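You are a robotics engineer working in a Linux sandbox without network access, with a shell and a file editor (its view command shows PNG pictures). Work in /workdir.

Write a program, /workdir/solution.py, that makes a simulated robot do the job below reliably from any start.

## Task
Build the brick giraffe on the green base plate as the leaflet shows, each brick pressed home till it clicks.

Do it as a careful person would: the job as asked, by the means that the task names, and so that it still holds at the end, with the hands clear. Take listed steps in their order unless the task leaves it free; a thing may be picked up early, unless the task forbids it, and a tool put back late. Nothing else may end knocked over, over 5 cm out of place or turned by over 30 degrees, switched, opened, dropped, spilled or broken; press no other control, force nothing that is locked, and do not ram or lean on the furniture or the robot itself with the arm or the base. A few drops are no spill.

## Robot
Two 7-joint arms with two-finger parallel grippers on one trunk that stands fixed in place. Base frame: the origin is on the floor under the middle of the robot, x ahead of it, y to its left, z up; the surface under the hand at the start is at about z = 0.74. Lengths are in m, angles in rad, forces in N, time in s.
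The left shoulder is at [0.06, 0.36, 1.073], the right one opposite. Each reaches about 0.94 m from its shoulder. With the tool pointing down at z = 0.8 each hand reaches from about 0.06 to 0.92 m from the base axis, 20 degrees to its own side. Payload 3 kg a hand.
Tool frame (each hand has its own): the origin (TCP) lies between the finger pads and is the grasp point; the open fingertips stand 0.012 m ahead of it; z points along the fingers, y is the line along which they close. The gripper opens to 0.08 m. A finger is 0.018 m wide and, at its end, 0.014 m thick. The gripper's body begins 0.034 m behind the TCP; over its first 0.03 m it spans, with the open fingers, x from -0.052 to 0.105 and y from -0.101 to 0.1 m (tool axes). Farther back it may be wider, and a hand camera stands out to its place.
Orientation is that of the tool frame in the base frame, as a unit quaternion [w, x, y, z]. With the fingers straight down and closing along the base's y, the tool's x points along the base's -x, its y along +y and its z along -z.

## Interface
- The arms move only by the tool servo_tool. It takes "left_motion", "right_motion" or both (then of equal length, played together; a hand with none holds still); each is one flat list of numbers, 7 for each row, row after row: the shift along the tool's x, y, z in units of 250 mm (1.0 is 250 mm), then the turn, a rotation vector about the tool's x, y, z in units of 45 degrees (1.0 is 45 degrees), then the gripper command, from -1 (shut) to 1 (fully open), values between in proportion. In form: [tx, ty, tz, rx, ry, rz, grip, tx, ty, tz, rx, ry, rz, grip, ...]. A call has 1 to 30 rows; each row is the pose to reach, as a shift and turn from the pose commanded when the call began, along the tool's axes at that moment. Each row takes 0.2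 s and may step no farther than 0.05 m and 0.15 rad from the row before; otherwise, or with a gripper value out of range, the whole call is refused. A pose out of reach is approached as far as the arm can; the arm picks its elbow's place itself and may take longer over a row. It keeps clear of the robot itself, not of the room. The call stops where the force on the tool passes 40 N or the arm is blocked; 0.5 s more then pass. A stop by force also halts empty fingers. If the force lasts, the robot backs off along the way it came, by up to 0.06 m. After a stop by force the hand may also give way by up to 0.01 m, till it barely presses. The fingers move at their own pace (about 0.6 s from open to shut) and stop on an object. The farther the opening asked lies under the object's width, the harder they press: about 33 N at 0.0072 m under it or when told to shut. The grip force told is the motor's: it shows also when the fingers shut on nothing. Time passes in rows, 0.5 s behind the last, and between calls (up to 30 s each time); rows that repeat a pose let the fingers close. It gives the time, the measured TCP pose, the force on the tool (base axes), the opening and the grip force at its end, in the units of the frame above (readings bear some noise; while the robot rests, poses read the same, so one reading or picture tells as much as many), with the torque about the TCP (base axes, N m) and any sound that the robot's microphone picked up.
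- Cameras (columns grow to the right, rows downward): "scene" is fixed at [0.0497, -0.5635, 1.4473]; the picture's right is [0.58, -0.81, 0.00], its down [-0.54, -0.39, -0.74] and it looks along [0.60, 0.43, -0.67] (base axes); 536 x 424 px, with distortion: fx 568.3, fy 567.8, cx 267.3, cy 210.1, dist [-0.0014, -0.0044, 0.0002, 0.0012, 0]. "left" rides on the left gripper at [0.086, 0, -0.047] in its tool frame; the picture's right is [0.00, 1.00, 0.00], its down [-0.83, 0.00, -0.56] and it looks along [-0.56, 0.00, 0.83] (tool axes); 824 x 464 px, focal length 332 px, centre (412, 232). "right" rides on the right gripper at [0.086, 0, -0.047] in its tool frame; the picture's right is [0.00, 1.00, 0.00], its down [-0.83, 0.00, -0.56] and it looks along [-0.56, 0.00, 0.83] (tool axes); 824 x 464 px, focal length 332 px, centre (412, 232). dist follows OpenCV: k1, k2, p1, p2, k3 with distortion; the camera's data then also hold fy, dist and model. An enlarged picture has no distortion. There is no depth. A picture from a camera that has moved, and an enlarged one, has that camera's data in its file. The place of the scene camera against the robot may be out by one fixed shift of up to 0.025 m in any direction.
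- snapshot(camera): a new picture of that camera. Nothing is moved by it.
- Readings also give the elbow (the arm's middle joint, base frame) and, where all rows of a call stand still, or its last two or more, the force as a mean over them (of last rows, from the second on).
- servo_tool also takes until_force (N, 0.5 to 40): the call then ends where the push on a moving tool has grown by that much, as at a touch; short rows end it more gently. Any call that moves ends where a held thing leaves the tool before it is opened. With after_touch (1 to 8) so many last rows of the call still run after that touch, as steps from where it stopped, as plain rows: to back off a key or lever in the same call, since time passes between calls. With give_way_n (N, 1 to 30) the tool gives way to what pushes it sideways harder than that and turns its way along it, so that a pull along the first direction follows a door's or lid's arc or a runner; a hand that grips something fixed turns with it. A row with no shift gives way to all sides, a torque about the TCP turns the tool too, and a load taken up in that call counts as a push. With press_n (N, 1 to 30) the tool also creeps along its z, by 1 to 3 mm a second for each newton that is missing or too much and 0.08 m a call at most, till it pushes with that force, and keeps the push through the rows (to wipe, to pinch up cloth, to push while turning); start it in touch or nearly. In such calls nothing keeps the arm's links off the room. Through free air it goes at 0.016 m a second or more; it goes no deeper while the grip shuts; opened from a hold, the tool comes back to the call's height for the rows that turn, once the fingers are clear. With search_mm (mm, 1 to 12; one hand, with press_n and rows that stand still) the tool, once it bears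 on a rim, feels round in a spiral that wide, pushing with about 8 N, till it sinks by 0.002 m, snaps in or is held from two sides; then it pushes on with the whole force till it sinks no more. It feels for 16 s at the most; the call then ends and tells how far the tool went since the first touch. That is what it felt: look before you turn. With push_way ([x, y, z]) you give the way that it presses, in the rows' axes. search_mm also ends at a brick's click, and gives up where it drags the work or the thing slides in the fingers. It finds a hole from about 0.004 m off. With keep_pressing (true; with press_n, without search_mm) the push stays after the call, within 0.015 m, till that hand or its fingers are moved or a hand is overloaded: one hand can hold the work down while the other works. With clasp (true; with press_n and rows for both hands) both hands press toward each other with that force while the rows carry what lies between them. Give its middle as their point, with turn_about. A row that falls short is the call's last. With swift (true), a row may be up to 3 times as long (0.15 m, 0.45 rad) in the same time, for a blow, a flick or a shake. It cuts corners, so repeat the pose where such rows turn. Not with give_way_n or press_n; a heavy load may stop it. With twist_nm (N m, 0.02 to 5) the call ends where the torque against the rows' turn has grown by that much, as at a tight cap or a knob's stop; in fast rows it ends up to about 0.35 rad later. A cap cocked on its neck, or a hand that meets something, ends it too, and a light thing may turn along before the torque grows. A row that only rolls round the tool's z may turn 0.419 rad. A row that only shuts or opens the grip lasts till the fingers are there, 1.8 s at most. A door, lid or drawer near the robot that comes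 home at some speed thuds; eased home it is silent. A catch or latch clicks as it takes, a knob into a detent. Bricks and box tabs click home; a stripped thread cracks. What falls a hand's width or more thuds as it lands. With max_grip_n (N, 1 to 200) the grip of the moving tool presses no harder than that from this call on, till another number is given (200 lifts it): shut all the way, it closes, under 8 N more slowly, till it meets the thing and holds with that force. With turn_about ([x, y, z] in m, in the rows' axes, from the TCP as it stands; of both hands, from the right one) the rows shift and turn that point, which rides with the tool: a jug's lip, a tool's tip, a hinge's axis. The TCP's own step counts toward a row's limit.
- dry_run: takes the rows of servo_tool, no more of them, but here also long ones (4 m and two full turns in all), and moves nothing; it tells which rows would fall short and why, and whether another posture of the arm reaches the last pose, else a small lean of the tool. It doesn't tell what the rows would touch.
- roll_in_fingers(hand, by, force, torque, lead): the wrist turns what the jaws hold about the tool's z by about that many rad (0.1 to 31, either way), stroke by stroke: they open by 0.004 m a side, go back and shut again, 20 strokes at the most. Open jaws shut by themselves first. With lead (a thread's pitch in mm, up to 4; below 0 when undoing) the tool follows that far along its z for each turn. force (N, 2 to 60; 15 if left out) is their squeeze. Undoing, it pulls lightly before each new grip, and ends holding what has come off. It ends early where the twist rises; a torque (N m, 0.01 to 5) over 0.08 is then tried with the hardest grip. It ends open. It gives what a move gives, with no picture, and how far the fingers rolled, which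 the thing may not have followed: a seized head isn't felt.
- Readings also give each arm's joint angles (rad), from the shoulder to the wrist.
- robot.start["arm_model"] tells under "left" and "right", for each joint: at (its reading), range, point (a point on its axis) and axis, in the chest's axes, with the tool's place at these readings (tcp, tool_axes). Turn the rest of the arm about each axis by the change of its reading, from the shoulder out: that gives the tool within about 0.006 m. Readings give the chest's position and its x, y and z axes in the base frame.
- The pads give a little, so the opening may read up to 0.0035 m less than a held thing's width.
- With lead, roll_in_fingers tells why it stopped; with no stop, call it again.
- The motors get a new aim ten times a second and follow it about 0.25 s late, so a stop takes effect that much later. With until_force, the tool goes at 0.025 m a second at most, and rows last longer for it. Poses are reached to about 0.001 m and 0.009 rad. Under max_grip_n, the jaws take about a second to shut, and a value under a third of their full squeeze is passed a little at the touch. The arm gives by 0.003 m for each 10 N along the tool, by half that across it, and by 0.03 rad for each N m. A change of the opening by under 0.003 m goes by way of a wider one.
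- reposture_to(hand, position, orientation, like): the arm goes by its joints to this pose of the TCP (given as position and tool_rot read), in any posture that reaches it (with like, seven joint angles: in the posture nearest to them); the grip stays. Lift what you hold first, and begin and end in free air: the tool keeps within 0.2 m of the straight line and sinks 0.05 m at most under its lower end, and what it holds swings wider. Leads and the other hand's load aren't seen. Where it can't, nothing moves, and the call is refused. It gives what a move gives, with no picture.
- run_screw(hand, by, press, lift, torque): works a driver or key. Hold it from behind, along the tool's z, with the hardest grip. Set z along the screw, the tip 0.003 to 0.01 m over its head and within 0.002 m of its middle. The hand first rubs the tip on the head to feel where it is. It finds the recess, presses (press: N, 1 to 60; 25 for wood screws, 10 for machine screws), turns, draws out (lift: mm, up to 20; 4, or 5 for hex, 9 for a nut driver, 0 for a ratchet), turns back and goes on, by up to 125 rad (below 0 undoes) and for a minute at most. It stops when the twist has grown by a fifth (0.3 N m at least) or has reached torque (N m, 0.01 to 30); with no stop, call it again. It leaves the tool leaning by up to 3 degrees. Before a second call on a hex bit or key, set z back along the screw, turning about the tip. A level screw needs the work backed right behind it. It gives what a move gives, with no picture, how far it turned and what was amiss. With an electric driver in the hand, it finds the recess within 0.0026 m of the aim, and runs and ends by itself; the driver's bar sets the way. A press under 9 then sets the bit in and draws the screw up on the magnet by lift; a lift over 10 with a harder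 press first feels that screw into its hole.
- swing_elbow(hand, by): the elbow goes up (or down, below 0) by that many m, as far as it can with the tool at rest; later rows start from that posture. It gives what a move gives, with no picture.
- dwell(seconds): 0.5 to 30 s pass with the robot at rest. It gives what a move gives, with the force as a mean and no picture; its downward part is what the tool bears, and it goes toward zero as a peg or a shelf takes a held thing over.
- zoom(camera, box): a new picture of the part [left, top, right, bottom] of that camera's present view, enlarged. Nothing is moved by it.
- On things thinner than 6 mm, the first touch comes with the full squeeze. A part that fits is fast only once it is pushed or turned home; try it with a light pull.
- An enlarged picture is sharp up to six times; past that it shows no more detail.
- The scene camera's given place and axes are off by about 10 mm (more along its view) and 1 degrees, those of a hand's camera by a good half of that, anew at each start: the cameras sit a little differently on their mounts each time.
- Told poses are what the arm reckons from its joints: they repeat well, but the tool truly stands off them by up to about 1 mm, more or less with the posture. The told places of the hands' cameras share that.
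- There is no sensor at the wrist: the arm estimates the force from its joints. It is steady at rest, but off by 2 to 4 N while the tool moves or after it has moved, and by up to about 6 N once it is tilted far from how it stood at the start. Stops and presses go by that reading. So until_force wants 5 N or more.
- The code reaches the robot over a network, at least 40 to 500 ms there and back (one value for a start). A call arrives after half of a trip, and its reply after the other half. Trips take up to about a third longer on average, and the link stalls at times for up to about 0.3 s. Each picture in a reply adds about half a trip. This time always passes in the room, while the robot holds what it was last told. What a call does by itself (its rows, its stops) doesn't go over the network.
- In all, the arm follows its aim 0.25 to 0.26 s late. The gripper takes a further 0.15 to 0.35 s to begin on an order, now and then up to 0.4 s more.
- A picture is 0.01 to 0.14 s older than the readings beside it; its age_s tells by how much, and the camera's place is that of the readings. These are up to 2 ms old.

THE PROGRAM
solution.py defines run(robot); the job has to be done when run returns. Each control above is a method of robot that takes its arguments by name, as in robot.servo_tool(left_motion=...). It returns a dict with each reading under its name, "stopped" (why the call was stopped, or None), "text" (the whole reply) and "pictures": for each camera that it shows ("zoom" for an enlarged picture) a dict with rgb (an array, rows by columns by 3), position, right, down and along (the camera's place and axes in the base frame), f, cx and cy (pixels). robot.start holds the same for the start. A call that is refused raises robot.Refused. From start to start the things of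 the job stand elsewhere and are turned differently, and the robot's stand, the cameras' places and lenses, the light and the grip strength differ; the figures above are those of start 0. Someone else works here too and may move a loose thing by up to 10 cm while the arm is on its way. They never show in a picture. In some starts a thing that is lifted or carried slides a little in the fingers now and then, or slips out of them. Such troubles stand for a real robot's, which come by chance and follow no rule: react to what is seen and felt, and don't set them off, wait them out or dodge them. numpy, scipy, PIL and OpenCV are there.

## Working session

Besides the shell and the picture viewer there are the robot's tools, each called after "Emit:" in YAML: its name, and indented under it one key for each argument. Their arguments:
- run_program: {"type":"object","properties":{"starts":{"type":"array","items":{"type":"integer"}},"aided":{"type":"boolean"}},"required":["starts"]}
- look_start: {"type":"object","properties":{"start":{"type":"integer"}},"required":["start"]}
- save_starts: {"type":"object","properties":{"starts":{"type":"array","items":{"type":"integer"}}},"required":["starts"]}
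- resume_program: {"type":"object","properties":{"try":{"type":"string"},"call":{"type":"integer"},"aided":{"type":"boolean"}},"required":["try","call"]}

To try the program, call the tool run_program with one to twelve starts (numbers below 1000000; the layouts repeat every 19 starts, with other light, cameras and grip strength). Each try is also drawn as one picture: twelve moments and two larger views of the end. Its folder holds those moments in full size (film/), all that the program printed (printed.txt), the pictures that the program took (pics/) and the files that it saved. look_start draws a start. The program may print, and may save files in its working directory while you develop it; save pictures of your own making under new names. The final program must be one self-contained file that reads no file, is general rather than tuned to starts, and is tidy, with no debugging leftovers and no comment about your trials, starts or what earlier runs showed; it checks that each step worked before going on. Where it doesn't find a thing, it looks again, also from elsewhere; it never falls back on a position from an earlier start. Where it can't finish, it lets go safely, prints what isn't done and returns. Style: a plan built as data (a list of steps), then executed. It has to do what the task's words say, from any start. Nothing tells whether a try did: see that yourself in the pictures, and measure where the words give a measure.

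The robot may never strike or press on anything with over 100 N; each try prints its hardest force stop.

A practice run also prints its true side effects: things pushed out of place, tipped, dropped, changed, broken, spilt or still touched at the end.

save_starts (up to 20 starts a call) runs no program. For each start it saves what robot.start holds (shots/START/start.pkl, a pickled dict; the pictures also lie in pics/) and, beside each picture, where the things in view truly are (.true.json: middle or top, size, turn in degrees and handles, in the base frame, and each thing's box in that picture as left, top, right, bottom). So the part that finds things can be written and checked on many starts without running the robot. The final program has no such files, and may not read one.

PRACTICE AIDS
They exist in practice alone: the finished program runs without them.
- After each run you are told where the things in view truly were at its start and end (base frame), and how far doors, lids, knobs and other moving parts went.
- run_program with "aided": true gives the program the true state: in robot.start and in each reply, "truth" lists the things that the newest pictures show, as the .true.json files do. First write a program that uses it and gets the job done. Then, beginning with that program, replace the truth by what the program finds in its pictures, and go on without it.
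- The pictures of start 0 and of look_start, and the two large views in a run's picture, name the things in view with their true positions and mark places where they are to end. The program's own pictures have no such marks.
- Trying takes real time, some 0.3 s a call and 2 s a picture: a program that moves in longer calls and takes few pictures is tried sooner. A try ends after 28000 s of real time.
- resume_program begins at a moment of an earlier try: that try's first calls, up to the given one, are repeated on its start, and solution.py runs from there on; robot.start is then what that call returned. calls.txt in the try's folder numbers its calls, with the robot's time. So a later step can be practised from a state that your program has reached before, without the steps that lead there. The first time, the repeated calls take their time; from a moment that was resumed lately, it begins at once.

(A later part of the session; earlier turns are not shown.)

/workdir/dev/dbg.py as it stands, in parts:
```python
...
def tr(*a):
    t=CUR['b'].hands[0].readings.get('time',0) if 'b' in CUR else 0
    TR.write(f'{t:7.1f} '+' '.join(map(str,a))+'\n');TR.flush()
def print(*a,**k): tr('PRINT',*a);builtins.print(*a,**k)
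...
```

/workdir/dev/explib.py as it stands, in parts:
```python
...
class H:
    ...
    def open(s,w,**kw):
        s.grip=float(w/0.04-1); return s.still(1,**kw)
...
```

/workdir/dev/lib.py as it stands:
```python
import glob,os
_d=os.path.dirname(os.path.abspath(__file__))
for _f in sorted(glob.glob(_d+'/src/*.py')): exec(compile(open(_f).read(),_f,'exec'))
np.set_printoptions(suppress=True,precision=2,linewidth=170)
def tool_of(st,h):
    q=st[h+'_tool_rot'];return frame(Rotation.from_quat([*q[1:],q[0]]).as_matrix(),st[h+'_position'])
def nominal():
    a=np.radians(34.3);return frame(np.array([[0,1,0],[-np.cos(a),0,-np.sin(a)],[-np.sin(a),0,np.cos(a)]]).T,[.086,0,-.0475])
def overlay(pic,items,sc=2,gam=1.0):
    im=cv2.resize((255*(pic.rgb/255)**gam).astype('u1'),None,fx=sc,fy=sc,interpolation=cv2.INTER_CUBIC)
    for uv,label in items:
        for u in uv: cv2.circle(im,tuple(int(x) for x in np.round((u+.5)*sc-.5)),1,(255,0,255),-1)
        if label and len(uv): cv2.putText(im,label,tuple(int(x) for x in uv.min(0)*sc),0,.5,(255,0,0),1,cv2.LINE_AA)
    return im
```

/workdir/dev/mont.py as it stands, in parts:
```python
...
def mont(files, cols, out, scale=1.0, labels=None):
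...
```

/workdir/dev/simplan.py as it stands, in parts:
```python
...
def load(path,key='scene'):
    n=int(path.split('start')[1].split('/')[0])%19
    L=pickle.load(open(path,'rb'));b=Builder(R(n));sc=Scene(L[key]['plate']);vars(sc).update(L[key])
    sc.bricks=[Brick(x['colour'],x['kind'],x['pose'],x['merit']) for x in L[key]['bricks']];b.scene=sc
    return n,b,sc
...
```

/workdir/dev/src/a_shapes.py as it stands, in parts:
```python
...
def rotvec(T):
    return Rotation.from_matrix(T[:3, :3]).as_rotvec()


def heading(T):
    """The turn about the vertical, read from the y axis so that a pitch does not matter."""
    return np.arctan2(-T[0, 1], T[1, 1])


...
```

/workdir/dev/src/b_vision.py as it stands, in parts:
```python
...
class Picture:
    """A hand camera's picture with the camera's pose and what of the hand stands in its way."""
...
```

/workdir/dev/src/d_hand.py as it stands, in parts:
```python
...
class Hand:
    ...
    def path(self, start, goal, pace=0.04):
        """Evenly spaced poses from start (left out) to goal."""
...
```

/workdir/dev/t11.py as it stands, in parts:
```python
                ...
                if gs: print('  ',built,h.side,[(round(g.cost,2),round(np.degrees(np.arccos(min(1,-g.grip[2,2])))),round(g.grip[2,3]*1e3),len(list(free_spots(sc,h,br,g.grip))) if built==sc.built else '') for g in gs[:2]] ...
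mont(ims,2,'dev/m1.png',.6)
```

```bash
cd /workdir; awk '/======== 18/{f=1} f' runs/010_start0/trace.txt | cut -c1-200 | sed 's/  */ /g; s/STOP stopped in row/STOP/; s/(.* hand): the force on the tool changed.*/touch/' | head -84
```

```text
 677.2 carry_out ======== 18 black horn
 677.2 pick left black horn [650. 56.7 749.1] h-0.5 tilt0.0 grip [ 0. 0. 18.5] h-0.0 tilt0.0 open 0.029 cost 0.80
 680.9 play r 14 [ 458.7 -499.6 1099.3] h-0.1 tilt0.4 err [-1.3 0.4 -0.7] F [-0.9 -0.1 -1. ] op 0.0439 g 0.0 
 684.4 play l 13 [649.2 57.3 797. ] h-0.3 tilt0.1 err [-0.8 0.6 -0.6] F [-1.6 0.4 0. ] op 0.0298 g 0.2 
 684.4 look 61 left f=1041
 684.4 locate pinpoint sup 0.80 seen 0.14 [ 0.8 0.8 -0.8] r[ 0. -0. 12.3]
 687.3 play l 6 {'until_force': 9} [650. 57.6 767.5] h11.6 tilt0.2 err [ 0.1 0.1 -0.1] F [-0.6 -0.5 0.1] op 0.0298 g 0.1 
 688.7 play l 1 [650. 57.7 767.6] h11.6 tilt0.2 err [0. 0.1 0.1] F [-0.8 -0.2 0.1] op 0.015 g 33.0 
 693.3 play l 19 [ 620.2 -168.9 1026.1] h-79.1 tilt0.1 err [1.5 0.6 1. ] F [-0.2 0. 0.5] op 0.015 g 33.0 
 693.3 sight 
 693.3 look 62 left f=543
 693.3 locate sight sup 0.81 seen 0.11 [ 1.6 0.7 -0.8] r[0.2 0.9 4. ]
 693.3 locate sight sup 0.81 seen 0.57 [0.4 1.6 0.7] r[ 0. 0. -0.1]
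 693.3 -> sight plate [ 626.5 -160.2 749.6] h-79.3 tilt0.0 grip [-1.8 -0.3 19.3] h-4.3 tilt0.9
 693.3 lower 
 696.4 play l 4 {'until_force': 9} [ 618.5 -168.1 993.5] h-83.7 tilt1.0 err [-0.9 -0.3 -0.2] F [-0.5 0.1 1.5] op 0.015 g 32.8 
 697.6 play l 2 [ 620. -167.8 993.4] h-83.7 tilt1.0 err [ 0.6 0. -0.3] F [ 0.3 -0.1 1.2] op 0.015 g 33.1 
 698.8 play l 2 [ 620. -167.8 993.6] h-83.7 tilt1.0 err [ 0.6 0. -0.1] F [ 0.3 -0.3 1.6] op 0.015 g 32.5 
 700.0 play l 2 [ 618.8 -167.4 994.5] h-83.7 tilt1.1 err [-0.6 0.4 0.8] F [ 0.6 -0.8 -0.3] op 0.015 g 33.0 
 702.1 play l 8 {'until_force': 6} [ 619.3 -167.4 989.3] h-83.7 tilt1.0 err [-0.1 0.4 4.6] F [-0.3 0.8 2. ] op 0.015 g 33.0 STOP 7 touch
 702.1 -> lower rel [-0.4 -0. 2.6] r[ 0. -0. -0.1]
 702.1 press 
 704.5 play l 8 {'press_n': 20} [ 619.4 -168. 989.3] h-83.1 tilt1.5 err [ 0.1 -0.6 0. ] F [-3.2 3.3 19.6] op 0.015 g 33.2 
 706.9 play l 8 {'press_n': 30} [ 620. -168.7 987.7] h-83.1 tilt1.8 err [ 0.6 -0.7 -1.6] F [-4. 3.4 30. ] op 0.015 g 32.7 
 706.9 -> press False rel [1.2 0.6 1.1] r[ 0.7 -0.7 0.5]
 708.7 play l 5 [ 619.3 -168. 998. ] h-83.1 tilt0.8 err [ -0.7 0.7 -19.7] F [ 0.7 0.3 -0.1] op 0.015 g 33.3 
 709.9 play l 2 [ 619.4 -167.8 1026.9] h-83.5 tilt0.8 err [-0. 0. 0.2] F [ 0.7 -0.3 0.3] op 0.015 g 33.1 
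 709.9 sight 
 709.9 look 63 left f=537
 709.9 locate sight sup 0.80 seen 0.10 [0.3 0. 1.1] r[-0.1 -1.8 5.9]
 709.9 locate sight sup 0.77 seen 0.56 [ 0.5 0.2 -0.9] r[-0. -0. 0.1]
 709.9 -> sight plate [ 626.8 -160.7 748.7] h-79.2 tilt0.0 grip [-1.6 -0.2 18.3] h-10.2 tilt0.9
 709.9 lower 
 713.1 play l 5 {'until_force': 9} [ 620.3 -167.9 991.4] h-89.6 tilt0.5 err [ 0.4 0.6 -0.3] F [0.5 0.7 1.1] op 0.015 g 33.1 
 714.3 play l 2 [ 619.7 -168.8 991.7] h-89.7 tilt1.1 err [-0.2 -0.3 -0. ] F [-0.7 0. 0.4] op 0.015 g 33.8 
 715.5 play l 2 [ 619.7 -168.9 991.8] h-89.2 tilt1.1 err [-0.2 -0.4 0.1] F [-0.9 -0.9 0.4] op 0.015 g 32.7 
 716.7 play l 2 [ 619.7 -168.8 991.7] h-89.2 tilt1.1 err [-0.2 -0.3 -0. ] F [-1.1 -1. 0. ] op 0.015 g 32.9 
 718.8 play l 7 {'until_force': 6} [ 620.5 -168.3 988.3] h-89.1 tilt0.8 err [0.6 0.2 5.6] F [-1.3 0.8 0.3] op 0.015 g 33.0 STOP 7 touch
 718.8 -> lower rel [-0. 0.7 3.6] r[ 0.3 -0.2 0.3]
 718.8 press 
 721.2 play l 8 {'press_n': 20} [ 620.3 -169.2 988. ] h-89.1 tilt0.5 err [-0.2 -0.9 -0.3] F [-2.4 1.7 20. ] op 0.015 g 33.1 
 723.5 play l 8 {'press_n': 30} [ 620.6 -169.5 987.8] h-89.1 tilt0.6 err [ 0.3 -0.3 -0.2] F [-2.8 3.7 29.8] op 0.015 g 32.7 
 723.5 -> press False rel [1.4 0.6 3.1] r[ 0.5 -0.9 0.3]
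 725.3 play l 5 [ 620.4 -169. 998.9] h-89.0 tilt0.7 err [ -0.2 0.5 -18.9] F [-1.2 0.6 -1.7] op 0.015 g 32.5 
 726.5 play l 2 [ 619.9 -168.9 1024.9] h-89.5 tilt1.0 err [-0. -0.4 0.2] F [-0.4 0.7 1.1] op 0.015 g 32.7 
 726.5 sight 
 726.5 look 64 left f=524
 726.5 locate sight sup 0.77 seen 0.11 [ 0. -0.1 0. ] r[-0.4 0.1 7.9]
 726.5 locate sight sup 0.82 seen 0.54 [ 0.3 -0.3 0.7] r[ 0. 0. -0.2]
 726.5 -> sight plate [ 626.5 -161. 749.3] h-79.3 tilt0.0 grip [-1.6 0. 18.2] h-18.1 tilt1.0
 726.5 lower 
 729.8 play l 4 {'until_force': 9} [ 619.9 -168.1 992. ] h-97.4 tilt1.0 err [ 0.1 0.6 -0.3] F [ 0.4 -0.5 -0.3] op 0.015 g 33.2 
 731.0 play l 2 [ 620.3 -168.8 991.7] h-97.4 tilt1.0 err [ 0.5 -0.1 -0.6] F [ 0.2 -0.4 -0.9] op 0.015 g 32.7 
 732.1 play l 2 [ 619.2 -168.6 993. ] h-97.4 tilt1.0 err [-0.6 0.1 0.7] F [ 0.1 -0.4 -1.3] op 0.015 g 32.9 
 733.3 play l 2 [ 619.5 -168.8 992. ] h-97.4 tilt1.0 err [-0.3 -0.1 -0.3] F [-0.4 -0.3 -0.9] op 0.015 g 33.1 
 735.4 play l 7 {'until_force': 6} [ 620.7 -168.9 988.3] h-97.4 tilt1.0 err [ 0.9 -0.2 5. ] F [-0.4 0.1 1.9] op 0.015 g 32.9 STOP 6 touch
 735.4 -> lower rel [0.3 0.9 3. ] r[ 0. -0. 0.1]
 735.4 press 
 737.8 play l 8 {'press_n': 20} [ 620.4 -169.2 988. ] h-97.4 tilt0.8 err [-0.3 -0.3 -0.3] F [-0.1 1.5 20. ] op 0.015 g 33.0 
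 740.2 play l 8 {'press_n': 30} [ 620.4 -169.8 987.8] h-97.4 tilt0.9 err [ 0. -0.6 -0.2] F [-2. 3.3 29.7] op 0.015 g 33.1 
 748.3 play l 8 {'press_n': 25, 'search_mm': 3} [ 620.4 -166.2 988.2] h-97.5 tilt1.4 err [0. 3.6 0.4] F [-1.8 0.5 1.4] op 0.015 g 32.9 STOP 8 (left hand): it sank and bears aga
 748.3 -> press True rel [-2.1 1.3 2.9] r[ 0.8 -0.9 -0.1]
 750.3 play l 4 [ 620.3 -167. 1033.1] h-97.5 tilt1.4 err [-0.1 -0.8 -0.1] F [ 0.2 1. -0.5] op 0.0279 g 0.1 
 750.3 carry_out ======== 19 black horn
 750.3 pick left black horn [487.2 315.2 740.1] h4.0 tilt0.0 grip [ 0. 0. 18.5] h-0.0 tilt0.0 open 0.029 cost 0.00
 754.5 play l 15 [487. 316.6 789.2] h4.1 tilt0.2 err [-0.2 1.4 0.6] F [ 0.7 -0.5 -0.2] op 0.0299 g 0.1 
 754.5 look 65 left f=1041
 754.5 locate pinpoint sup 0.84 seen 0.14 [ 1.2 0.9 -0.9] r[ -0. -0. -13.2]
 757.5 play l 6 {'until_force': 9} [487.3 315.5 758.2] h-9.3 tilt0.1 err [-0.1 -0.6 -0.4] F [ 0.7 -0.2 -0.5] op 0.0299 g 0.0 
 758.9 play l 1 [487.3 315.4 758.4] h-9.3 tilt0.1 err [ 0. -0.1 0.2] F [ 0.6 -0.2 -0.8] op 0.015 g 33.4 
 758.9 lay_down [519.7 -74.3 749.1] h-57.7 tilt0.0
 763.3 play l 18 [520.2 -74.8 782.1] h-57.9 tilt0.0 err [ 1. -0.2 -0.3] F [-0.3 -0.4 0.3] op 0.015 g 33.1 
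 765.5 play l 7 {'until_force': 6} [519.2 -74.9 767.3] h-57.9 tilt0.5 err [ 0. -0.3 2.9] F [-1. -0.4 0.8] op 0.015 g 32.9 STOP 7 touch
 767.3 play l 4 [519.5 -74.6 812.1] h-57.9 tilt0.5 err [ 0.3 0.3 -0.2] F [-0.3 -0.1 -0.2] op 0.0279 g 0.0 
 767.3 pick right black horn [519.7 -74.5 749.1] h-57.7 tilt0.0 grip [ 0. 0. 18.5] h90.0 tilt0.0 open 0.029 cost 0.63
 771.0 play l 14 [ 459. 326.9 1100. ] h-0.2 tilt0.1 err [-1. -0.2 0. ] F [-0.4 -0.5 1. ] op 0.0279 g 0.0 
 775.3 play r 17 [518.8 -74.6 797.6] h-27.8 tilt0.2 err [-0.9 -0.1 -0. ] F [-1.4 2.1 -1. ] op 0.0299 g 0.0 
 775.3 look 66 right f=845
 775.3 locate pinpoint sup 0.82 seen 0.14 [ 0.4 0.1 -0.8] r[ 0. -0. 11.8]
 778.2 play r 6 {'until_force': 9} [520. -74.6 767.6] h-15.9 tilt0.2 err [ 0.7 -0.2 -0. ] F [-1.2 2.2 -0.9] op 0.0299 g 0.1 
 779.4 play r 1 [520. -74.9 767.5] h-15.9 tilt0.2 err [ 0. -0.3 -0.1] F [-1. 2.2 -1.5] op 0.0148 g 33.5 
 782.8 play r 13 [ 637.1 -167.6 1024.8] h10.3 tilt0.2 err [ 0.4 -0.1 -0.7] F [-2.3 0.2 -2.2] op 0.0148 g 32.9 
 782.8 sight 
 782.8 look 67 right f=580
```

```bash
cd /workdir; cat >> dev/lib.py <<'EOF'
import pickle
def getlog(path): return pickle.load(open(path+'/log.pkl','rb'))
def pic_of(e):
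    d=dict(e['pic'])
    if d['rgb'].ndim<3: d['rgb']=cv2.imdecode(d['rgb'],1)
    return Picture(d,e['tool'],e['mount'],e['opening'])
def show(T): return f'{np.round(T[:3,3]*1e3,1)} r{np.round(np.degrees(rotvec(T)),1)}'
EOF
cat dev/mont.py; cat > dev/v.py <<'EOF'
import sys;sys.path.insert(0,'dev')
from lib import *
from mont import mont
# usage: v.py scale gamma run:idx ...
sc=float(sys.argv[1]);gam=float(sys.argv[2]);ims=[];cache={}
for a in sys.argv[3:]:
    r,k=a.split(':');L=cache.setdefault(r,None) or getlog('runs/'+r);cache[r]=L
    for i in k.split(','):
        e=L['log'][int(i)];p=pic_of(e);im=(255*(p.rgb/255)**gam).astype('u1')
        im=cv2.resize(im,(824,464));cv2.putText(im,f'{r}:{i} {e["where"][-1]}',(5,20),0,.7,(255,0,0),2);ims.append(im)
mont(ims,2 if len(ims)<5 else 3,'dev/m1.png',sc)
EOF
python3 dev/v.py 0.8 0.6 010_start0:62,64,67,68
```

```text
import sys, numpy as np
from PIL import Image, ImageDraw
def mont(files, cols, out, scale=1.0, labels=None):
    ims=[Image.open(f).convert('RGB') if isinstance(f,str) else Image.fromarray(f) for f in files]
    ims=[i.resize((int(i.width*scale),int(i.height*scale)),Image.LANCZOS) for i in ims]
    w=max(i.width for i in ims);h=max(i.height for i in ims)
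    rows=(len(ims)+cols-1)//cols
    M=Image.new('RGB',(w*cols,h*rows))
    for k,i in enumerate(ims):
        if labels: ImageDraw.Draw(i).text((3,3),str(labels[k]),fill=(255,0,0))
        M.paste(i,((k%cols)*w,(k//cols)*h))
    M.save(out)
```

View /workdir/dev/m1.png

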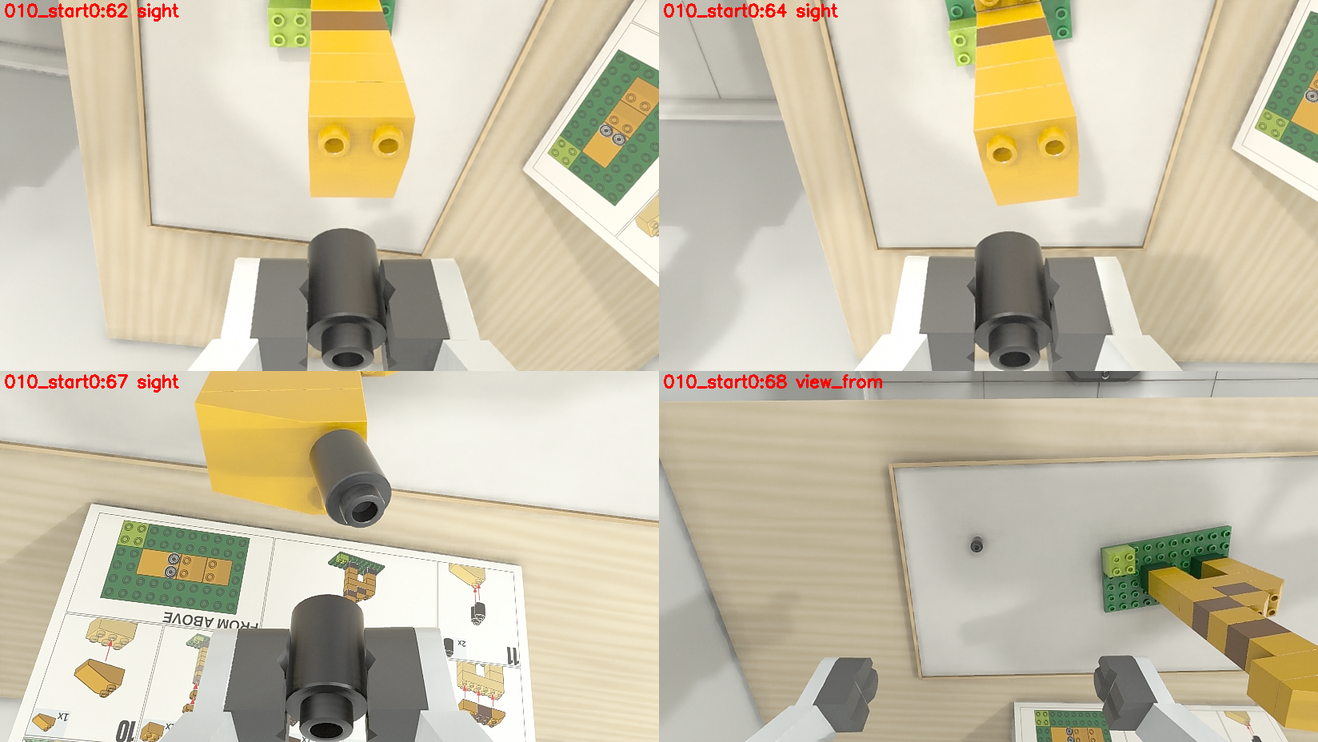

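```bash
cd /workdir; cat > dev/tr.sh <<'EOF'
#!/bin/bash
# tr.sh run from_time to_time
awk -v a=$2 -v b=$3 '$1>=a && $1<=b' /workdir/runs/$1/trace.txt | sed 's/  */ /g; s/STOP stopped in row/STOP/; s/(.* hand): the force on the tool changed.*/touch/; s/until_force/uf/' | cut -c1-${4:-190}
EOF
chmod +x dev/tr.sh; dev/tr.sh 010_start0 782 1112 | grep -E "sight|PRINT|pinpoint|survey pl" | head -24; echo; echo "### 3"; grep -n -B3 -A1 PRINT runs/010_start3/trace.txt | grep -vE "recover|^--" | sed 's/  */ /g' | cut -c1-200 | head -24; grep "survey pl" runs/010_start3/trace.txt
```

```text
 782.8 sight 
 782.8 locate sight sup 0.74 seen 0.10 [ 0.2 1.3 -0.7] r[-1. 0.2 -0.1]
 782.8 locate sight sup 0.46 seen 0.44 [-2. -1.4 -0.1] r[ 0. -0. 0.7]
 782.8 PRINT trouble: the model is not where it was
 806.3 -> survey plate [ 626.5 -161. 749.3] h-79.3 tilt0.0 stock {('black', None): 1}
 841.2 locate pinpoint sup 0.04 seen 0.14 [-13.4 7.7 0.4] r[-0. 0. 3.4]
 841.2 PRINT trouble: the brick is not where it was seen
 855.2 -> survey plate [ 626.5 -161. 749.3] h-79.3 tilt0.0 stock {('black', None): 1}
 890.9 locate pinpoint sup 0.78 seen 0.14 [ 1. 0.4 -1.1] r[-0. -0. -7.8]
 898.9 sight 
 898.9 locate sight sup 0.72 seen 0.10 [ 0.4 2.1 -0.7] r[-0.6 0. -1. ]
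 898.9 locate sight sup 0.49 seen 0.44 [-2.5 -1.5 0. ] r[ 0. -0. 0.6]
 898.9 PRINT trouble: the model is not where it was
 922.7 -> survey plate [ 626.5 -161. 749.3] h-79.3 tilt0.0 stock {('black', None): 1}
 957.7 locate pinpoint sup 0.80 seen 0.14 [ 1.1 0.2 -0.9] r[ 0. -0. -4.2]
 966.0 sight 
 966.0 locate sight sup 0.71 seen 0.10 [ 0.5 1.4 -0.4] r[-0.7 0.1 0.6]
 966.0 locate sight sup 0.46 seen 0.44 [-1.8 -1.6 -0.3] r[ 0. -0. 0.8]
 966.0 PRINT trouble: the model is not where it was
 989.8 -> survey plate [ 626.5 -161. 749.3] h-79.3 tilt0.0 stock {('black', None): 1}
 1025.0 locate pinpoint sup 0.81 seen 0.14 [ 1.2 0. -0.7] r[ 0. -0. 16.8]
 1033.4 sight 
 1033.4 locate sight sup 0.75 seen 0.10 [-0.4 1. -0.8] r[-0.7 0.1 0.1]
 1033.4 locate sight sup 0.50 seen 0.44 [-2. -1.8 0.2] r[ 0. -0. 0.8]

### 3
304- 334.7 play l 5 {'until_force': 9} [758. 143.3 767.6] h-101.0 tilt0.0 err [ 0.7 -0.1 0.2] F [-0.1 -1.2 -0.3] op 0.0458 g 0.1 
305- 336.5 play l 1 [757.9 143.3 767.5] h-101.0 tilt0.0 err [-0.1 0. -0.1] F [ 0.1 -0.8 -0.1] op 0.0308 g 45.0 
306- 339.6 play l 10 [626.4 -42. 911. ] h-131.1 tilt0.1 err [-0.7 -0.4 0.4] F [0.8 0.1 0.9] op 0.0 g 34.2 STOP stopped in row 10 (left hand): the held thing left the tool; the comma HEARD thud
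307: 339.6 PRINT trouble: the brick slipped out of the fingers
326- 386.4 play l 23 [693.2 59.1 797.9] h-118.2 tilt0.0 err [ 0.8 -0.4 -0. ] F [ 0.6 -1.2 0.5] op 0.0458 g 0.1 
327- 386.4 look 42 left f=838
328- 386.4 locate pinpoint sup 0.45 seen 0.38 [-1. 1.1 4. ] r[ 0. 0. -0.]
329: 386.4 PRINT trouble: the brick is not where it was seen
347- 432.0 play l 23 [693. 59.3 798.9] h-118.0 tilt0.2 err [ 0.9 -0.3 1. ] F [ 1. -1.4 1.6] op 0.0458 g 0.2 
348- 432.0 look 48 left f=840
349- 432.0 locate pinpoint sup 0.44 seen 0.38 [-1. 0.8 4. ] r[ 0. 0. -0.1]
350: 432.0 PRINT trouble: the brick is not where it was seen
366- 471.4 play l 16 [693.9 60.2 798.3] h-117.7 tilt0.3 err [1.2 1.6 0.4] F [-0.8 -0.1 0. ] op 0.0458 g 0.1 
367- 471.4 look 53 left f=850
368- 471.4 locate pinpoint sup 0.45 seen 0.38 [-0.3 1.7 4.2] r[-0. 0. -0.2]
369: 471.4 PRINT trouble: the brick is not where it was seen
385- 510.0 play l 16 [693.1 61.3 798.4] h-117.7 tilt0.3 err [-0.2 -1.2 0.5] F [-0.1 -1.3 0.7] op 0.0458 g 0.0 
386- 510.0 look 58 left f=829
387- 510.0 locate pinpoint sup 0.44 seen 0.38 [-4. 0.6 3.8] r[-0. 0. -0.1]
388: 510.0 PRINT trouble: the brick is not where it was seen
404- 550.2 play l 16 [691.8 63. 797.9] h-117.7 tilt0.2 err [-1.1 -0.1 -0. ] F [ 0. -1. 0.6] op 0.0458 g 0.0 
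405- 550.2 look 63 left f=835
406- 550.2 locate pinpoint sup 0.42 seen 0.37 [-4.5 -0.1 3.9] r[-0. 0. -0.3]
407: 550.2 PRINT trouble: the brick is not where it was seen
   71.2   -> survey plate [611.  -52.6 748.9] h49.6 tilt0.0 stock {('black', None): 2}
  380.4   -> survey plate [616.  -53.2 749.4] h48.6 tilt0.0 stock {('black', None): 1}
  425.8   -> survey plate [616.  -53.2 749.4] h48.6 tilt0.0 stock {('black', None): 1}
  446.2   -> survey plate [616.  -53.2 749.4] h48.6 tilt0.0 stock {('black', None): 1}
  486.0   -> survey plate [616.  -53.2 749.4] h48.6 tilt0.0 stock {('black', None): 1}
  524.1   -> survey plate [616.  -53.2 749.4] h48.6 tilt0.0 stock {('black', None): 1}
```

```bash
cd /workdir; for n in 4 9 11; do echo "### $n"; grep -B4 PRINT runs/010_start$n/trace.txt | grep -vE "recover|^--" | sed 's/  */ /g;s/STOP stopped in row/STOP/' | cut -c1-220 | head -17; done
```

```text
### 4
 284.3 play r 4 [468.5 37.6 849.6] h29.9 tilt0.2 err [-0.6 0.3 -7.6] F [ 0.2 0.2 -0.6] op 0.0439 g 0.0 
 284.3 carry_out ======== 7 yellow 2x6
 284.3 pick left yellow 2x6 [507.3 411.6 749.1] h11.0 tilt0.0 grip [ 0. 0. 18.5] h-0.0 tilt0.0 open 0.045 cost 0.76
 288.5 play r 14 [ 461.5 -266.2 1030. ] h8.4 tilt0.4 err [ 1.5 117.8 -70. ] F [ 2.4 -0.2 -0.7] op 0.0439 g 0.1 STOP 11 (right hand): the arm was blocked; the commanded pos 
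 288.5 PRINT trouble: the right hand did not get where it was sent
 288.5 survey 
 290.3 play r 4 [ 448.3 -232.3 1006.4] h-0.2 tilt14.8 err [ 0.2 -0. -0.1] F [ 0.7 -1. -0.7] op 0.0798 g 0.1 
 290.3 look 28 right f=332
 294.6 play r 6 [ 454.4 -310. 1054.6] h0.9 tilt6.8 err [ -5.6 74. -45.4] F [ 2.8 -1.7 0.5] op 0.0798 g 0.1 STOP 5 (right hand): the arm was blocked (forearm on somethi 
 294.6 PRINT trouble: the right hand did not get where it was sent
 294.6 survey 
 296.3 play r 4 [ 447.8 -231.8 1006.7] h-0.1 tilt14.9 err [-0.3 0.5 0.2] F [ 0.9 -1.5 -0.9] op 0.0798 g 0.1 
 296.3 look 29 right f=332
 298.7 play r 6 [ 455.6 -324.8 1063.8] h0.2 tilt5.5 err [ -4.4 59.2 -36.2] F [ 0.7 -4.2 0.9] op 0.0798 g 0.0 STOP 5 (right hand): the arm was blocked (forearm on somethi 
 298.7 PRINT trouble: the right hand did not get where it was sent
 298.7 survey 
 300.5 play r 4 [ 448.4 -232. 1006.9] h-0.3 tilt14.7 err [0.3 0.3 0.4] F [ 1.5 -2.5 -0.3] op 0.0798 g 0.0 
### 9
 480.0 play r 15 [ 392.4 -309.5 788.9] h-29.2 tilt0.2 err [ 0.7 -0.5 0.3] F [0.2 0.3 1.4] op 0.0389 g 0.2 
 480.0 look 49 right f=827
 480.0 locate pinpoint sup 0.86 seen 0.38 [ 0.4 -0.1 0.6] r[-0. 0. -0.1]
 482.2 play r 5 {'until_force': 9} [ 393.1 -308.7 765.1] h-29.1 tilt0.3 err [0.6 0.3 6.5] F [0.4 0.2 0.1] op 0.0389 g 0.2 STOP 4 (right hand): the force on the tool changed by as muc 
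 482.2 PRINT trouble: the fingers met something on the way down
 534.1 play r 11 [ 389.3 -309.9 788.9] h-29.7 tilt0.0 err [-2. -0.1 0.8] F [-0.2 1.8 0.5] op 0.0383 g 0.0 
 534.1 look 55 right f=838
 534.1 locate pinpoint sup 0.85 seen 0.38 [ 1. -0.2 1. ] r[-0. 0. -0.1]
 536.5 play r 5 {'until_force': 9} [ 393.5 -309.1 765.2] h-29.7 tilt0.2 err [0.8 0.3 7.1] F [0.4 0.8 3.3] op 0.0383 g 0.1 STOP 4 (right hand): the force on the tool changed by as muc 
 536.5 PRINT trouble: the fingers met something on the way down
 587.4 play r 11 [ 391.1 -308.7 788.5] h-29.3 tilt0.3 err [-0.3 0.5 0.4] F [ 0.5 -0.5 0. ] op 0.0383 g 0.0 
 587.4 look 61 right f=832
 587.4 locate pinpoint sup 0.86 seen 0.38 [ 0.7 -0.3 0.9] r[-0. 0. 0.2]
 589.6 play r 5 {'until_force': 9} [ 392.9 -309.4 765. ] h-29.4 tilt0.3 err [ 0.2 -0.4 6.9] F [0.4 0.7 1.1] op 0.0383 g 0.3 STOP 4 (right hand): the force on the tool changed by as muc 
 589.6 PRINT trouble: the fingers met something on the way down
 640.1 play r 11 [ 392. -307.5 789.1] h-29.8 tilt0.4 err [0.9 1.8 1. ] F [-1.4 0.2 0.3] op 0.0383 g 0.1 
 640.1 look 67 right f=827
### 11
 237.5 pick right yellow 2x2 [ 357. -317. 748.9] h60.0 tilt0.0 grip [ 0. 0. 18.5] h-90.0 tilt0.0 open 0.045 cost 0.26
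 240.6 play r 10 [ 356.9 -317.3 797.6] h59.8 tilt0.3 err [-0.1 -0.3 0.2] F [-0.8 -1.6 -4.1] op 0.0461 g 0.1 
 240.6 look 25 right f=746
 240.6 locate pinpoint sup 0.06 seen 0.37 [-3.4 -3.7 0.4] r[-0. 0. -1.5]
 240.6 PRINT trouble: the brick is not where it was seen
 521.2 carry_out ======== 13 yellow 2x2
 521.2 pick right yellow 2x2 [ 284.2 -431.1 748.7] h62.6 tilt0.0 grip [ 0. 0. 18.5] h180.0 tilt0.0 open 0.045 cost 0.54
 525.0 play l 14 [ 459. 294.8 1101.8] h0.0 tilt0.4 err [-1. -0.7 1.8] F [-0.9 -1.5 -1.4] op 0.0437 g 0.1 
 528.0 play r 10 [ 295.2 -435.6 813.1] h-26.0 tilt0.2 err [11. -4.5 15.9] F [-0.5 -1.3 -2.6] op 0.0458 g 0.0 
 528.0 PRINT trouble: the right hand did not get where it was sent
 576.9 locate pinpoint sup 0.90 seen 0.36 [-0. -0.1 0. ] r[-0. -0. -0.2]
 580.1 play r 5 {'until_force': 9} [ 284.6 -432. 767.7] h-27.5 tilt0.2 err [ 0. -0.2 0.4] F [ 1.1 1.2 -0.9] op 0.0458 g 0.0 
 582.2 play r 1 [ 284.6 -431.9 767.7] h-27.5 tilt0.2 err [0. 0.1 0. ] F [ 0.5 1.5 -0.5] op 0.0307 g 40.9 
 583.6 play r 12 [ 284.8 -432.4 797.8] h-27.5 tilt0.2 err [-144.1 -252.1 -131.7] F [ 0.1 -2.2 -2.9] op 0.0307 g 42.2 
 583.6 PRINT trouble: the right hand did not get where it was sent
 802.9 sight 
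 802.9 look 69 left f=519
```

```bash
cd /workdir; cat > dev/t12.py <<'EOF'
import sys;sys.path.insert(0,'dev')
from lib import *
for r in sys.argv[1:]:
    L=getlog('runs/'+r);print(r,'tray',L['last']['tray'][:3,3]*1e3,L['last']['tray_half']*1e3)
    for i,e in enumerate(L['log']):
        if e['hand']=='right': print(i,round(e['time']),np.round(e['tool'][:3,3]*1e3),round(np.degrees(heading(e['tool']))),'elbow',np.round(np.array(e['elbow'])*1e3),np.array(e['joints']))
EOF
python3 dev/t12.py 010_start4 | head -24; python3 - <<'EOF'
import pickle,numpy as np
s=pickle.load(open('/workdir/shots/4/start.pkl','rb'))
m=s['arm_model']['right']
for k,v in m.items(): print(k,np.round(v,3).tolist())
EOF
python3 dev/v.py 0.8 0.7 010_start3:42,48 010_start9:49 010_start11:25
```

```text
010_start4 tray [524.65  55.01 749.15] [154. 389.]
1 6 [ 480. -199. 1100.] 0 elbow [  87. -349. 1398.] [ 0.29 -0.17  0.04  2.15  0.09  1.41  0.3 ]
2 18 [446.  58. 852.] -26 elbow [ 206. -226. 1332.] [ 0.67  0.4   0.17  2.17 -0.44  0.58  1.66]
3 24 [503.  58. 858.] 43 elbow [ 298. -223. 1250.] [ 0.38  0.77  0.47  1.54 -0.3   1.36  0.18]
4 29 [474.  55. 859.] 123 elbow [ 261. -247. 1305.] [ 0.31  0.56  0.59  1.96 -0.8   0.98 -0.76]
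5 35 [504.  49. 858.] -157 elbow [ 313. -322. 1277.] [-0.11  0.72  0.91  1.97 -0.79  0.84 -2.31]
13 87 [ 450. -236. 1006.] 0 elbow [  49. -207. 1362.] [-0.98 -0.53  1.18  2.4   0.53  1.3  -0.15]
14 101 [ 424. -171.  798.] 37 elbow [ 132. -185. 1339.] [-1.62 -0.43  2.28  2.6   0.91  0.41 -0.81]
15 110 [524.  68. 814.] 29 elbow [ 146.  -95. 1243.] [-1.67 -0.83  2.36  1.85  0.8   0.81 -0.25]
26 261 [ 633. -170.  797.] 13 elbow [ 327. -412. 1254.] [-0.4   0.78  0.73  1.95 -0.79  0.72  0.59]
27 270 [469.  39. 851.] 29 elbow [ 299. -325. 1293.] [-0.13  0.65  0.92  2.09 -0.77  0.77  0.77]
28 290 [ 448. -232. 1006.] 0 elbow [ 122. -475. 1372.] [-1.68  0.46  2.02  2.41 -0.33  1.21  0.59]
29 296 [ 448. -232. 1007.] 0 elbow [ 115. -458. 1379.] [-1.75  0.4   2.08  2.42 -0.27  1.19  0.55]
30 300 [ 448. -232. 1007.] 0 elbow [ 116. -461. 1378.] [-1.74  0.41  2.07  2.42 -0.28  1.19  0.56]
31 304 [ 448. -233. 1007.] 0 elbow [ 115. -464. 1378.] [-1.74  0.42  2.07  2.42 -0.28  1.19  0.55]
32 310 [ 448. -232. 1006.] 0 elbow [ 111. -449. 1383.] [-1.8   0.38  2.13  2.42 -0.23  1.18  0.51]
at [0.426, 0.542, 0.085, 1.419, -0.047, 1.182, 0.517]
range [[-2.862, 2.862], [-1.728, 1.728], [-2.862, 2.862], [0.105, 3.037], [-2.862, 2.862], [-0.576, 3.124], [-3.648, 2.077]]
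point [[0.06, -0.36, 0.0], [0.06, -0.36, 0.0], [0.208, -0.293, 0.271], [0.27, -0.257, 0.228], [0.608, -0.07, 0.159], [0.608, -0.07, 0.159], [0.684, -0.026, 0.052]]
axis [[0.0, 0.0, 1.0], [-0.413, 0.911, 0.0], [0.47, 0.213, 0.857], [-0.478, 0.877, 0.044], [0.805, 0.457, -0.379], [-0.494, 0.87, -0.0], [0.0, 0.0, -1.0]]Traceback (most recent call last):
  File "<stdin>", line 4, in <module>
    return _wrapfunc(a, 'round', decimals=decimals, out=out)
    return _wrapit(obj, method, *args, **kwds)
    result = getattr(arr, method)(*args, **kwds)
numpy._core._exceptions._UFuncOutputCastingError: Cannot cast ufunc 'multiply' output from dtype('float64') to dtype('bool') with casting rule 'same_kind'
```

View /workdir/dev/m1.png

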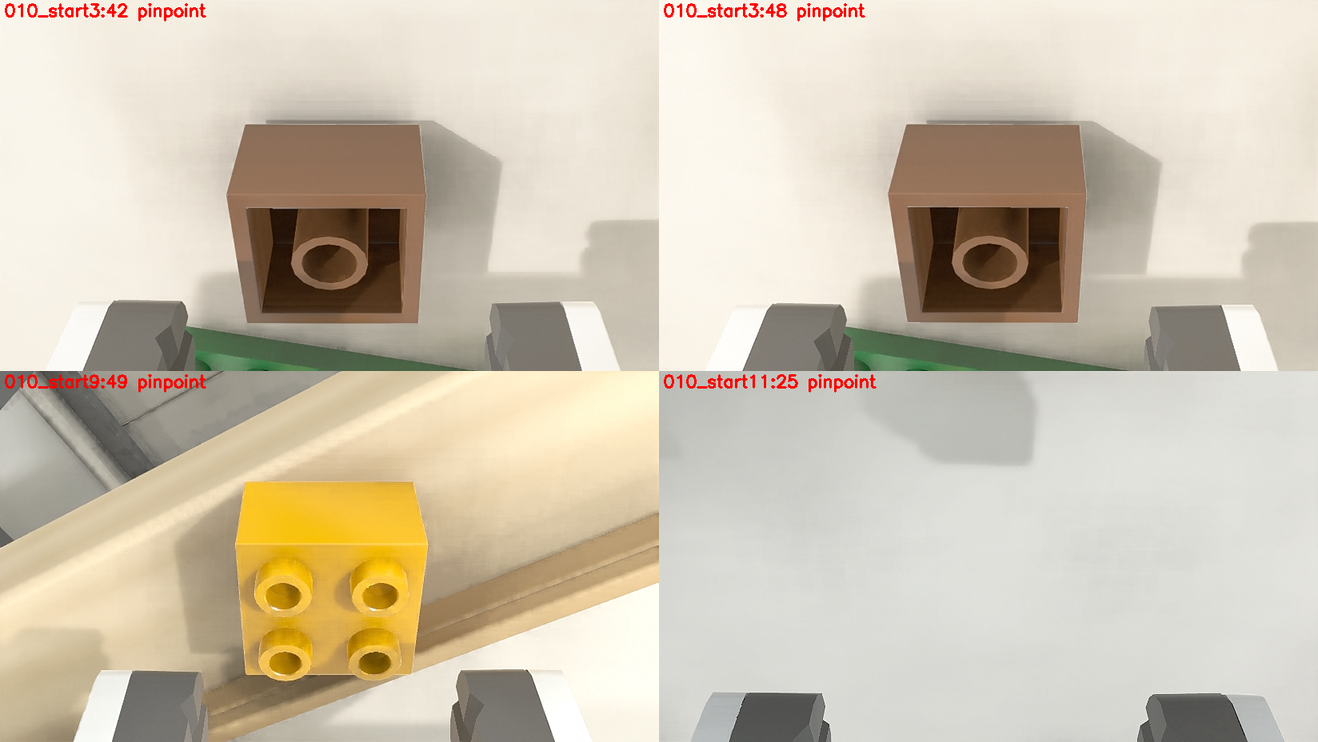

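```bash
cd /workdir; cat > dev/t12.py <<'EOF'
import sys;sys.path.insert(0,'dev')
from lib import *
import matplotlib;matplotlib.use('Agg');import matplotlib.pyplot as plt
fig,ax=plt.subplots(2,3,figsize=(16,9))
for r in sys.argv[1:]:
    L=getlog('runs/'+r)
    for k,side in enumerate(('left','right')):
        sg=1-2*k;rows=[]
        for e in L['log']:
            if e['hand']!=side: continue
            sh=np.array([.06,.36*sg,1.073]);d=e['tool'][:2,3]-sh[:2];n=np.array([-d[1],d[0]])/np.linalg.norm(d)*sg
            rows.append((e['time'],(np.array(e['elbow'])[:2]-sh[:2])@n,e['joints'][6],np.linalg.norm(d),e['joints'][2]))
        rows=np.array(rows);ax[k,0].plot(rows[:,0],rows[:,1],'.-',label=r);ax[k,1].plot(rows[:,2],rows[:,1],'.');ax[k,2].plot(rows[:,3],rows[:,4],'.')
for k in(0,1):
    ax[k,0].set_title('outward offset vs time');ax[k,1].set_title('offset vs q7');ax[k,2].set_title('q3 vs radius')
ax[0,0].legend();plt.tight_layout();plt.savefig('dev/m1.png',dpi=80)
EOF
python3 dev/t12.py 010_start{0,1,4,7,9,11,14} 2>&1 | tail -3; dev/tr.sh 010_start11 521 600 | head -12; grep -n "583.6\|528.0" runs/010_start11/calls.txt | cut -c1-400
```

```text
    import matplotlib;matplotlib.use('Agg');import matplotlib.pyplot as plt
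    ^^^^^^^^^^^^^^^^^
ModuleNotFoundError: No module named 'matplotlib'
 521.2 play l 4 [ 456.8 -174. 898.2] h12.5 tilt0.4 err [ 0. 1.4 -16. ] F [ 0.9 0.5 -1.6] op 0.0437 g 0.0 
 521.2 carry_out ======== 13 yellow 2x2
 521.2 pick right yellow 2x2 [ 284.2 -431.1 748.7] h62.6 tilt0.0 grip [ 0. 0. 18.5] h180.0 tilt0.0 open 0.045 cost 0.54
 525.0 play l 14 [ 459. 294.8 1101.8] h0.0 tilt0.4 err [-1. -0.7 1.8] F [-0.9 -1.5 -1.4] op 0.0437 g 0.1 
 528.0 play r 10 [ 295.2 -435.6 813.1] h-26.0 tilt0.2 err [11. -4.5 15.9] F [-0.5 -1.3 -2.6] op 0.0458 g 0.0 
 528.0 PRINT trouble: the right hand did not get where it was sent
 528.0 recover 
 528.0 survey 
 530.7 play r 7 [ 321.3 -421.6 1022.7] h-0.1 tilt15.1 err [0.2 1.1 0.4] F [ 0.9 -1.7 -2.5] op 0.0797 g 0.0 
 530.7 look 47 right f=332
 533.8 play r 7 [ 320.3 -182.7 1022.7] h0.2 tilt14.8 err [-0.8 -0. 0.4] F [-1.6 -2.1 -1.7] op 0.0797 g 0.1 
 533.8 look 48 right f=332
217:217 528.0 s servo_tool
234:234 583.6 s servo_tool
```

View /workdir/dev/m1.png

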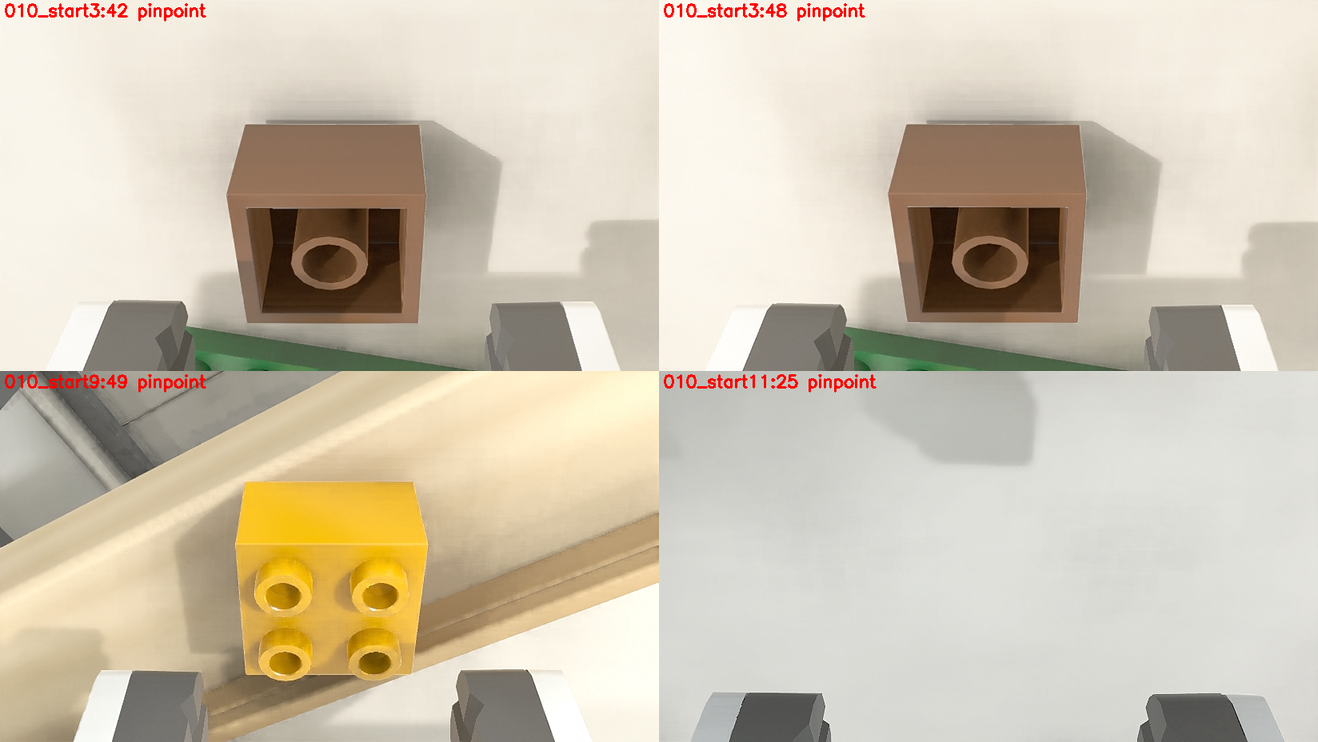

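```bash
cd /workdir; cat > dev/t12.py <<'EOF'
import sys;sys.path.insert(0,'dev')
from lib import *
for r in sys.argv[1:]:
    L=getlog('runs/'+r)
    for k,side in enumerate(('left','right')):
        sg=1-2*k;rows=[]
        for e in L['log']:
            if e['hand']!=side: continue
            sh=np.array([.06,.36*sg,1.073]);d=e['tool'][:2,3]-sh[:2];n=np.array([-d[1],d[0]])/np.linalg.norm(d)*sg
            rows.append(round((np.array(e['elbow'])[:2]-sh[:2])@n*100))
        print(r[4:],side[0],*rows)
L=getlog('runs/010_start11')
for e in L['log'][45:56]: print(round(e['time']),e['hand'],np.round(e['tool'][:3,3]*1e3),round(np.degrees(heading(e['tool']))),np.array(e['joints']))
EOF
python3 dev/t12.py 010_start{0,1,4,7,9,11,14}
```

```text
start0 l -1 1 3 1 7 7 0 4 5 9 9 11 1 6 9 5 8 6 5 4 9 4 3 3 5 3 2 2 2 3 5 4 4 4 2 4 0 4 0 5 0 5 1 6 1
start0 r -1 1 6 6 14 1 5 5 3 7 9 11 14 14 11 13 15 13 6 8 9 8 7 12 10 6 14 11 10 6 2 8 5 1 3 4 1 3 4 2 0 2 1 1 0 1 -1 1 0 0 -3 0
start1 l 0 2 3 5 12 7 -5 15 16 13 12 6 12 18 16 13 12 11 13 9 16 13
start1 r -1 3 9 8 17 -8 -9 11 10 16 16 13 16 17 14 10 9 8 6 7 8 8 4 3 3 15 16 15 14 1 -15 2 1
start4 l -2 6 14 14 22 16 10 -3 17 20 17 19 19 18 19 18 14 16
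start4 r 0 2 6 6 14 -15 -12 -14 13 14 13 11 11 12 10
start7 l -1 2 3 4 11 10 2 -10 -7 -15 -10 -13 -12 -17 -11 -14 -11 -14 -18 -12 -12 -13 -22 -11 -20 -12 -19 -12 -18 -18 -12 -11 -16 -11 -17 -8
start7 r -1 2 6 6 15 1 5 7 8 8 8 4 0 4 4 7 7 6 9 10 7 10 7 10 9 12 11 7 15 6 10 21 19 23
start9 l -1 2 5 6 14 -12 -10 9 16 16 13 18 16 17 14 16 18 17 13 15 15 20 17 24 19 22 18 17 21 16 16 20 18 10 16 22 17 5 15 10 2 12 9 1 9 -10 -17 -15 -11 -17 -15 -10
start9 r 0 2 7 7 16 -5 4 8 6 6 5 4 2 -1 2 2 -1 2 3 -2 2 3 -2 3 4 -3 3 3 5 4 1 4 3 3 4
start11 l 0 3 4 7 14 -16 -17 13 -19 -18 12 15 15 21 19 12 18 19 15 21 11 -12 -12 8 -11 -12 8 8 10 10 4 7 12 4 7 4 4 -8 -7 6 8 -10 -9 7
start11 r 0 1 7 3 7 -22 -27 -24 -23 -27 -25 -27 -25 -23 -24 -24 -24 -21 -25 -30 -26 -25 -17 -15 11 -16 -30 -31 -22 -26 -31 -19 -25 -28 -22 -14 -14 -27 -19
start14 l -1 3 6 8 15 -16 -23 -10 -18 -9 -16 -16 -19 -11 -13 -11 -15 -11 -9 -12 14 14 14 14 14 12 14 -8 -6 -6
start14 r 0 1 6 6 14 7 -9 -10 -10 -7 -18 -18 -13 -17 -18 -18 -18 -15 -16 -22 -17 -17 -11 -17 -18 -17 -18 -18 -17 -11 15 9 9 6 10 12 5 5 -1 4 5 4 4 4
492 left [512.  77. 797.] -132 [-0.53  0.9   1.05  2.17 -1.16  0.84 -1.02]
503 left [ 456. -174.  911.] 12 [ 0.24  0.72  0.82  1.72 -0.61  0.97  1.5 ]
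531 right [ 321. -422. 1023.] 0 [-1.37 -1.33  1.02  2.72  0.74  1.7  -1.02]
534 right [ 320. -183. 1023.] 0 [-0.87 -1.41  1.08  2.58  0.97  1.93 -0.4 ]
540 left [ 321.   52. 1011.] 0 [-0.23 -0.45  0.97  2.46  0.56  1.24  0.39]
543 left [ 322.  292. 1008.] 0 [-0.31 -0.74  0.52  2.8   0.37  1.32 -0.11]
570 left [621. 255. 848.] 0 [-0.34  0.61  0.56  1.88 -0.3   1.06  0.37]
577 right [ 285. -432.  796.] -27 [-1.49 -0.67  1.77  3.03  1.64  0.65 -0.84]
594 right [ 322. -423. 1023.] 0 [-1.25 -1.15  0.94  2.73  0.64  1.57 -0.9 ]
598 right [ 323. -184. 1022.] 0 [-0.84 -1.35  1.09  2.58  0.95  1.88 -0.37]
604 left [ 322.   51. 1009.] 0 [-0.24 -0.44  0.98  2.46  0.56  1.23  0.39]
```

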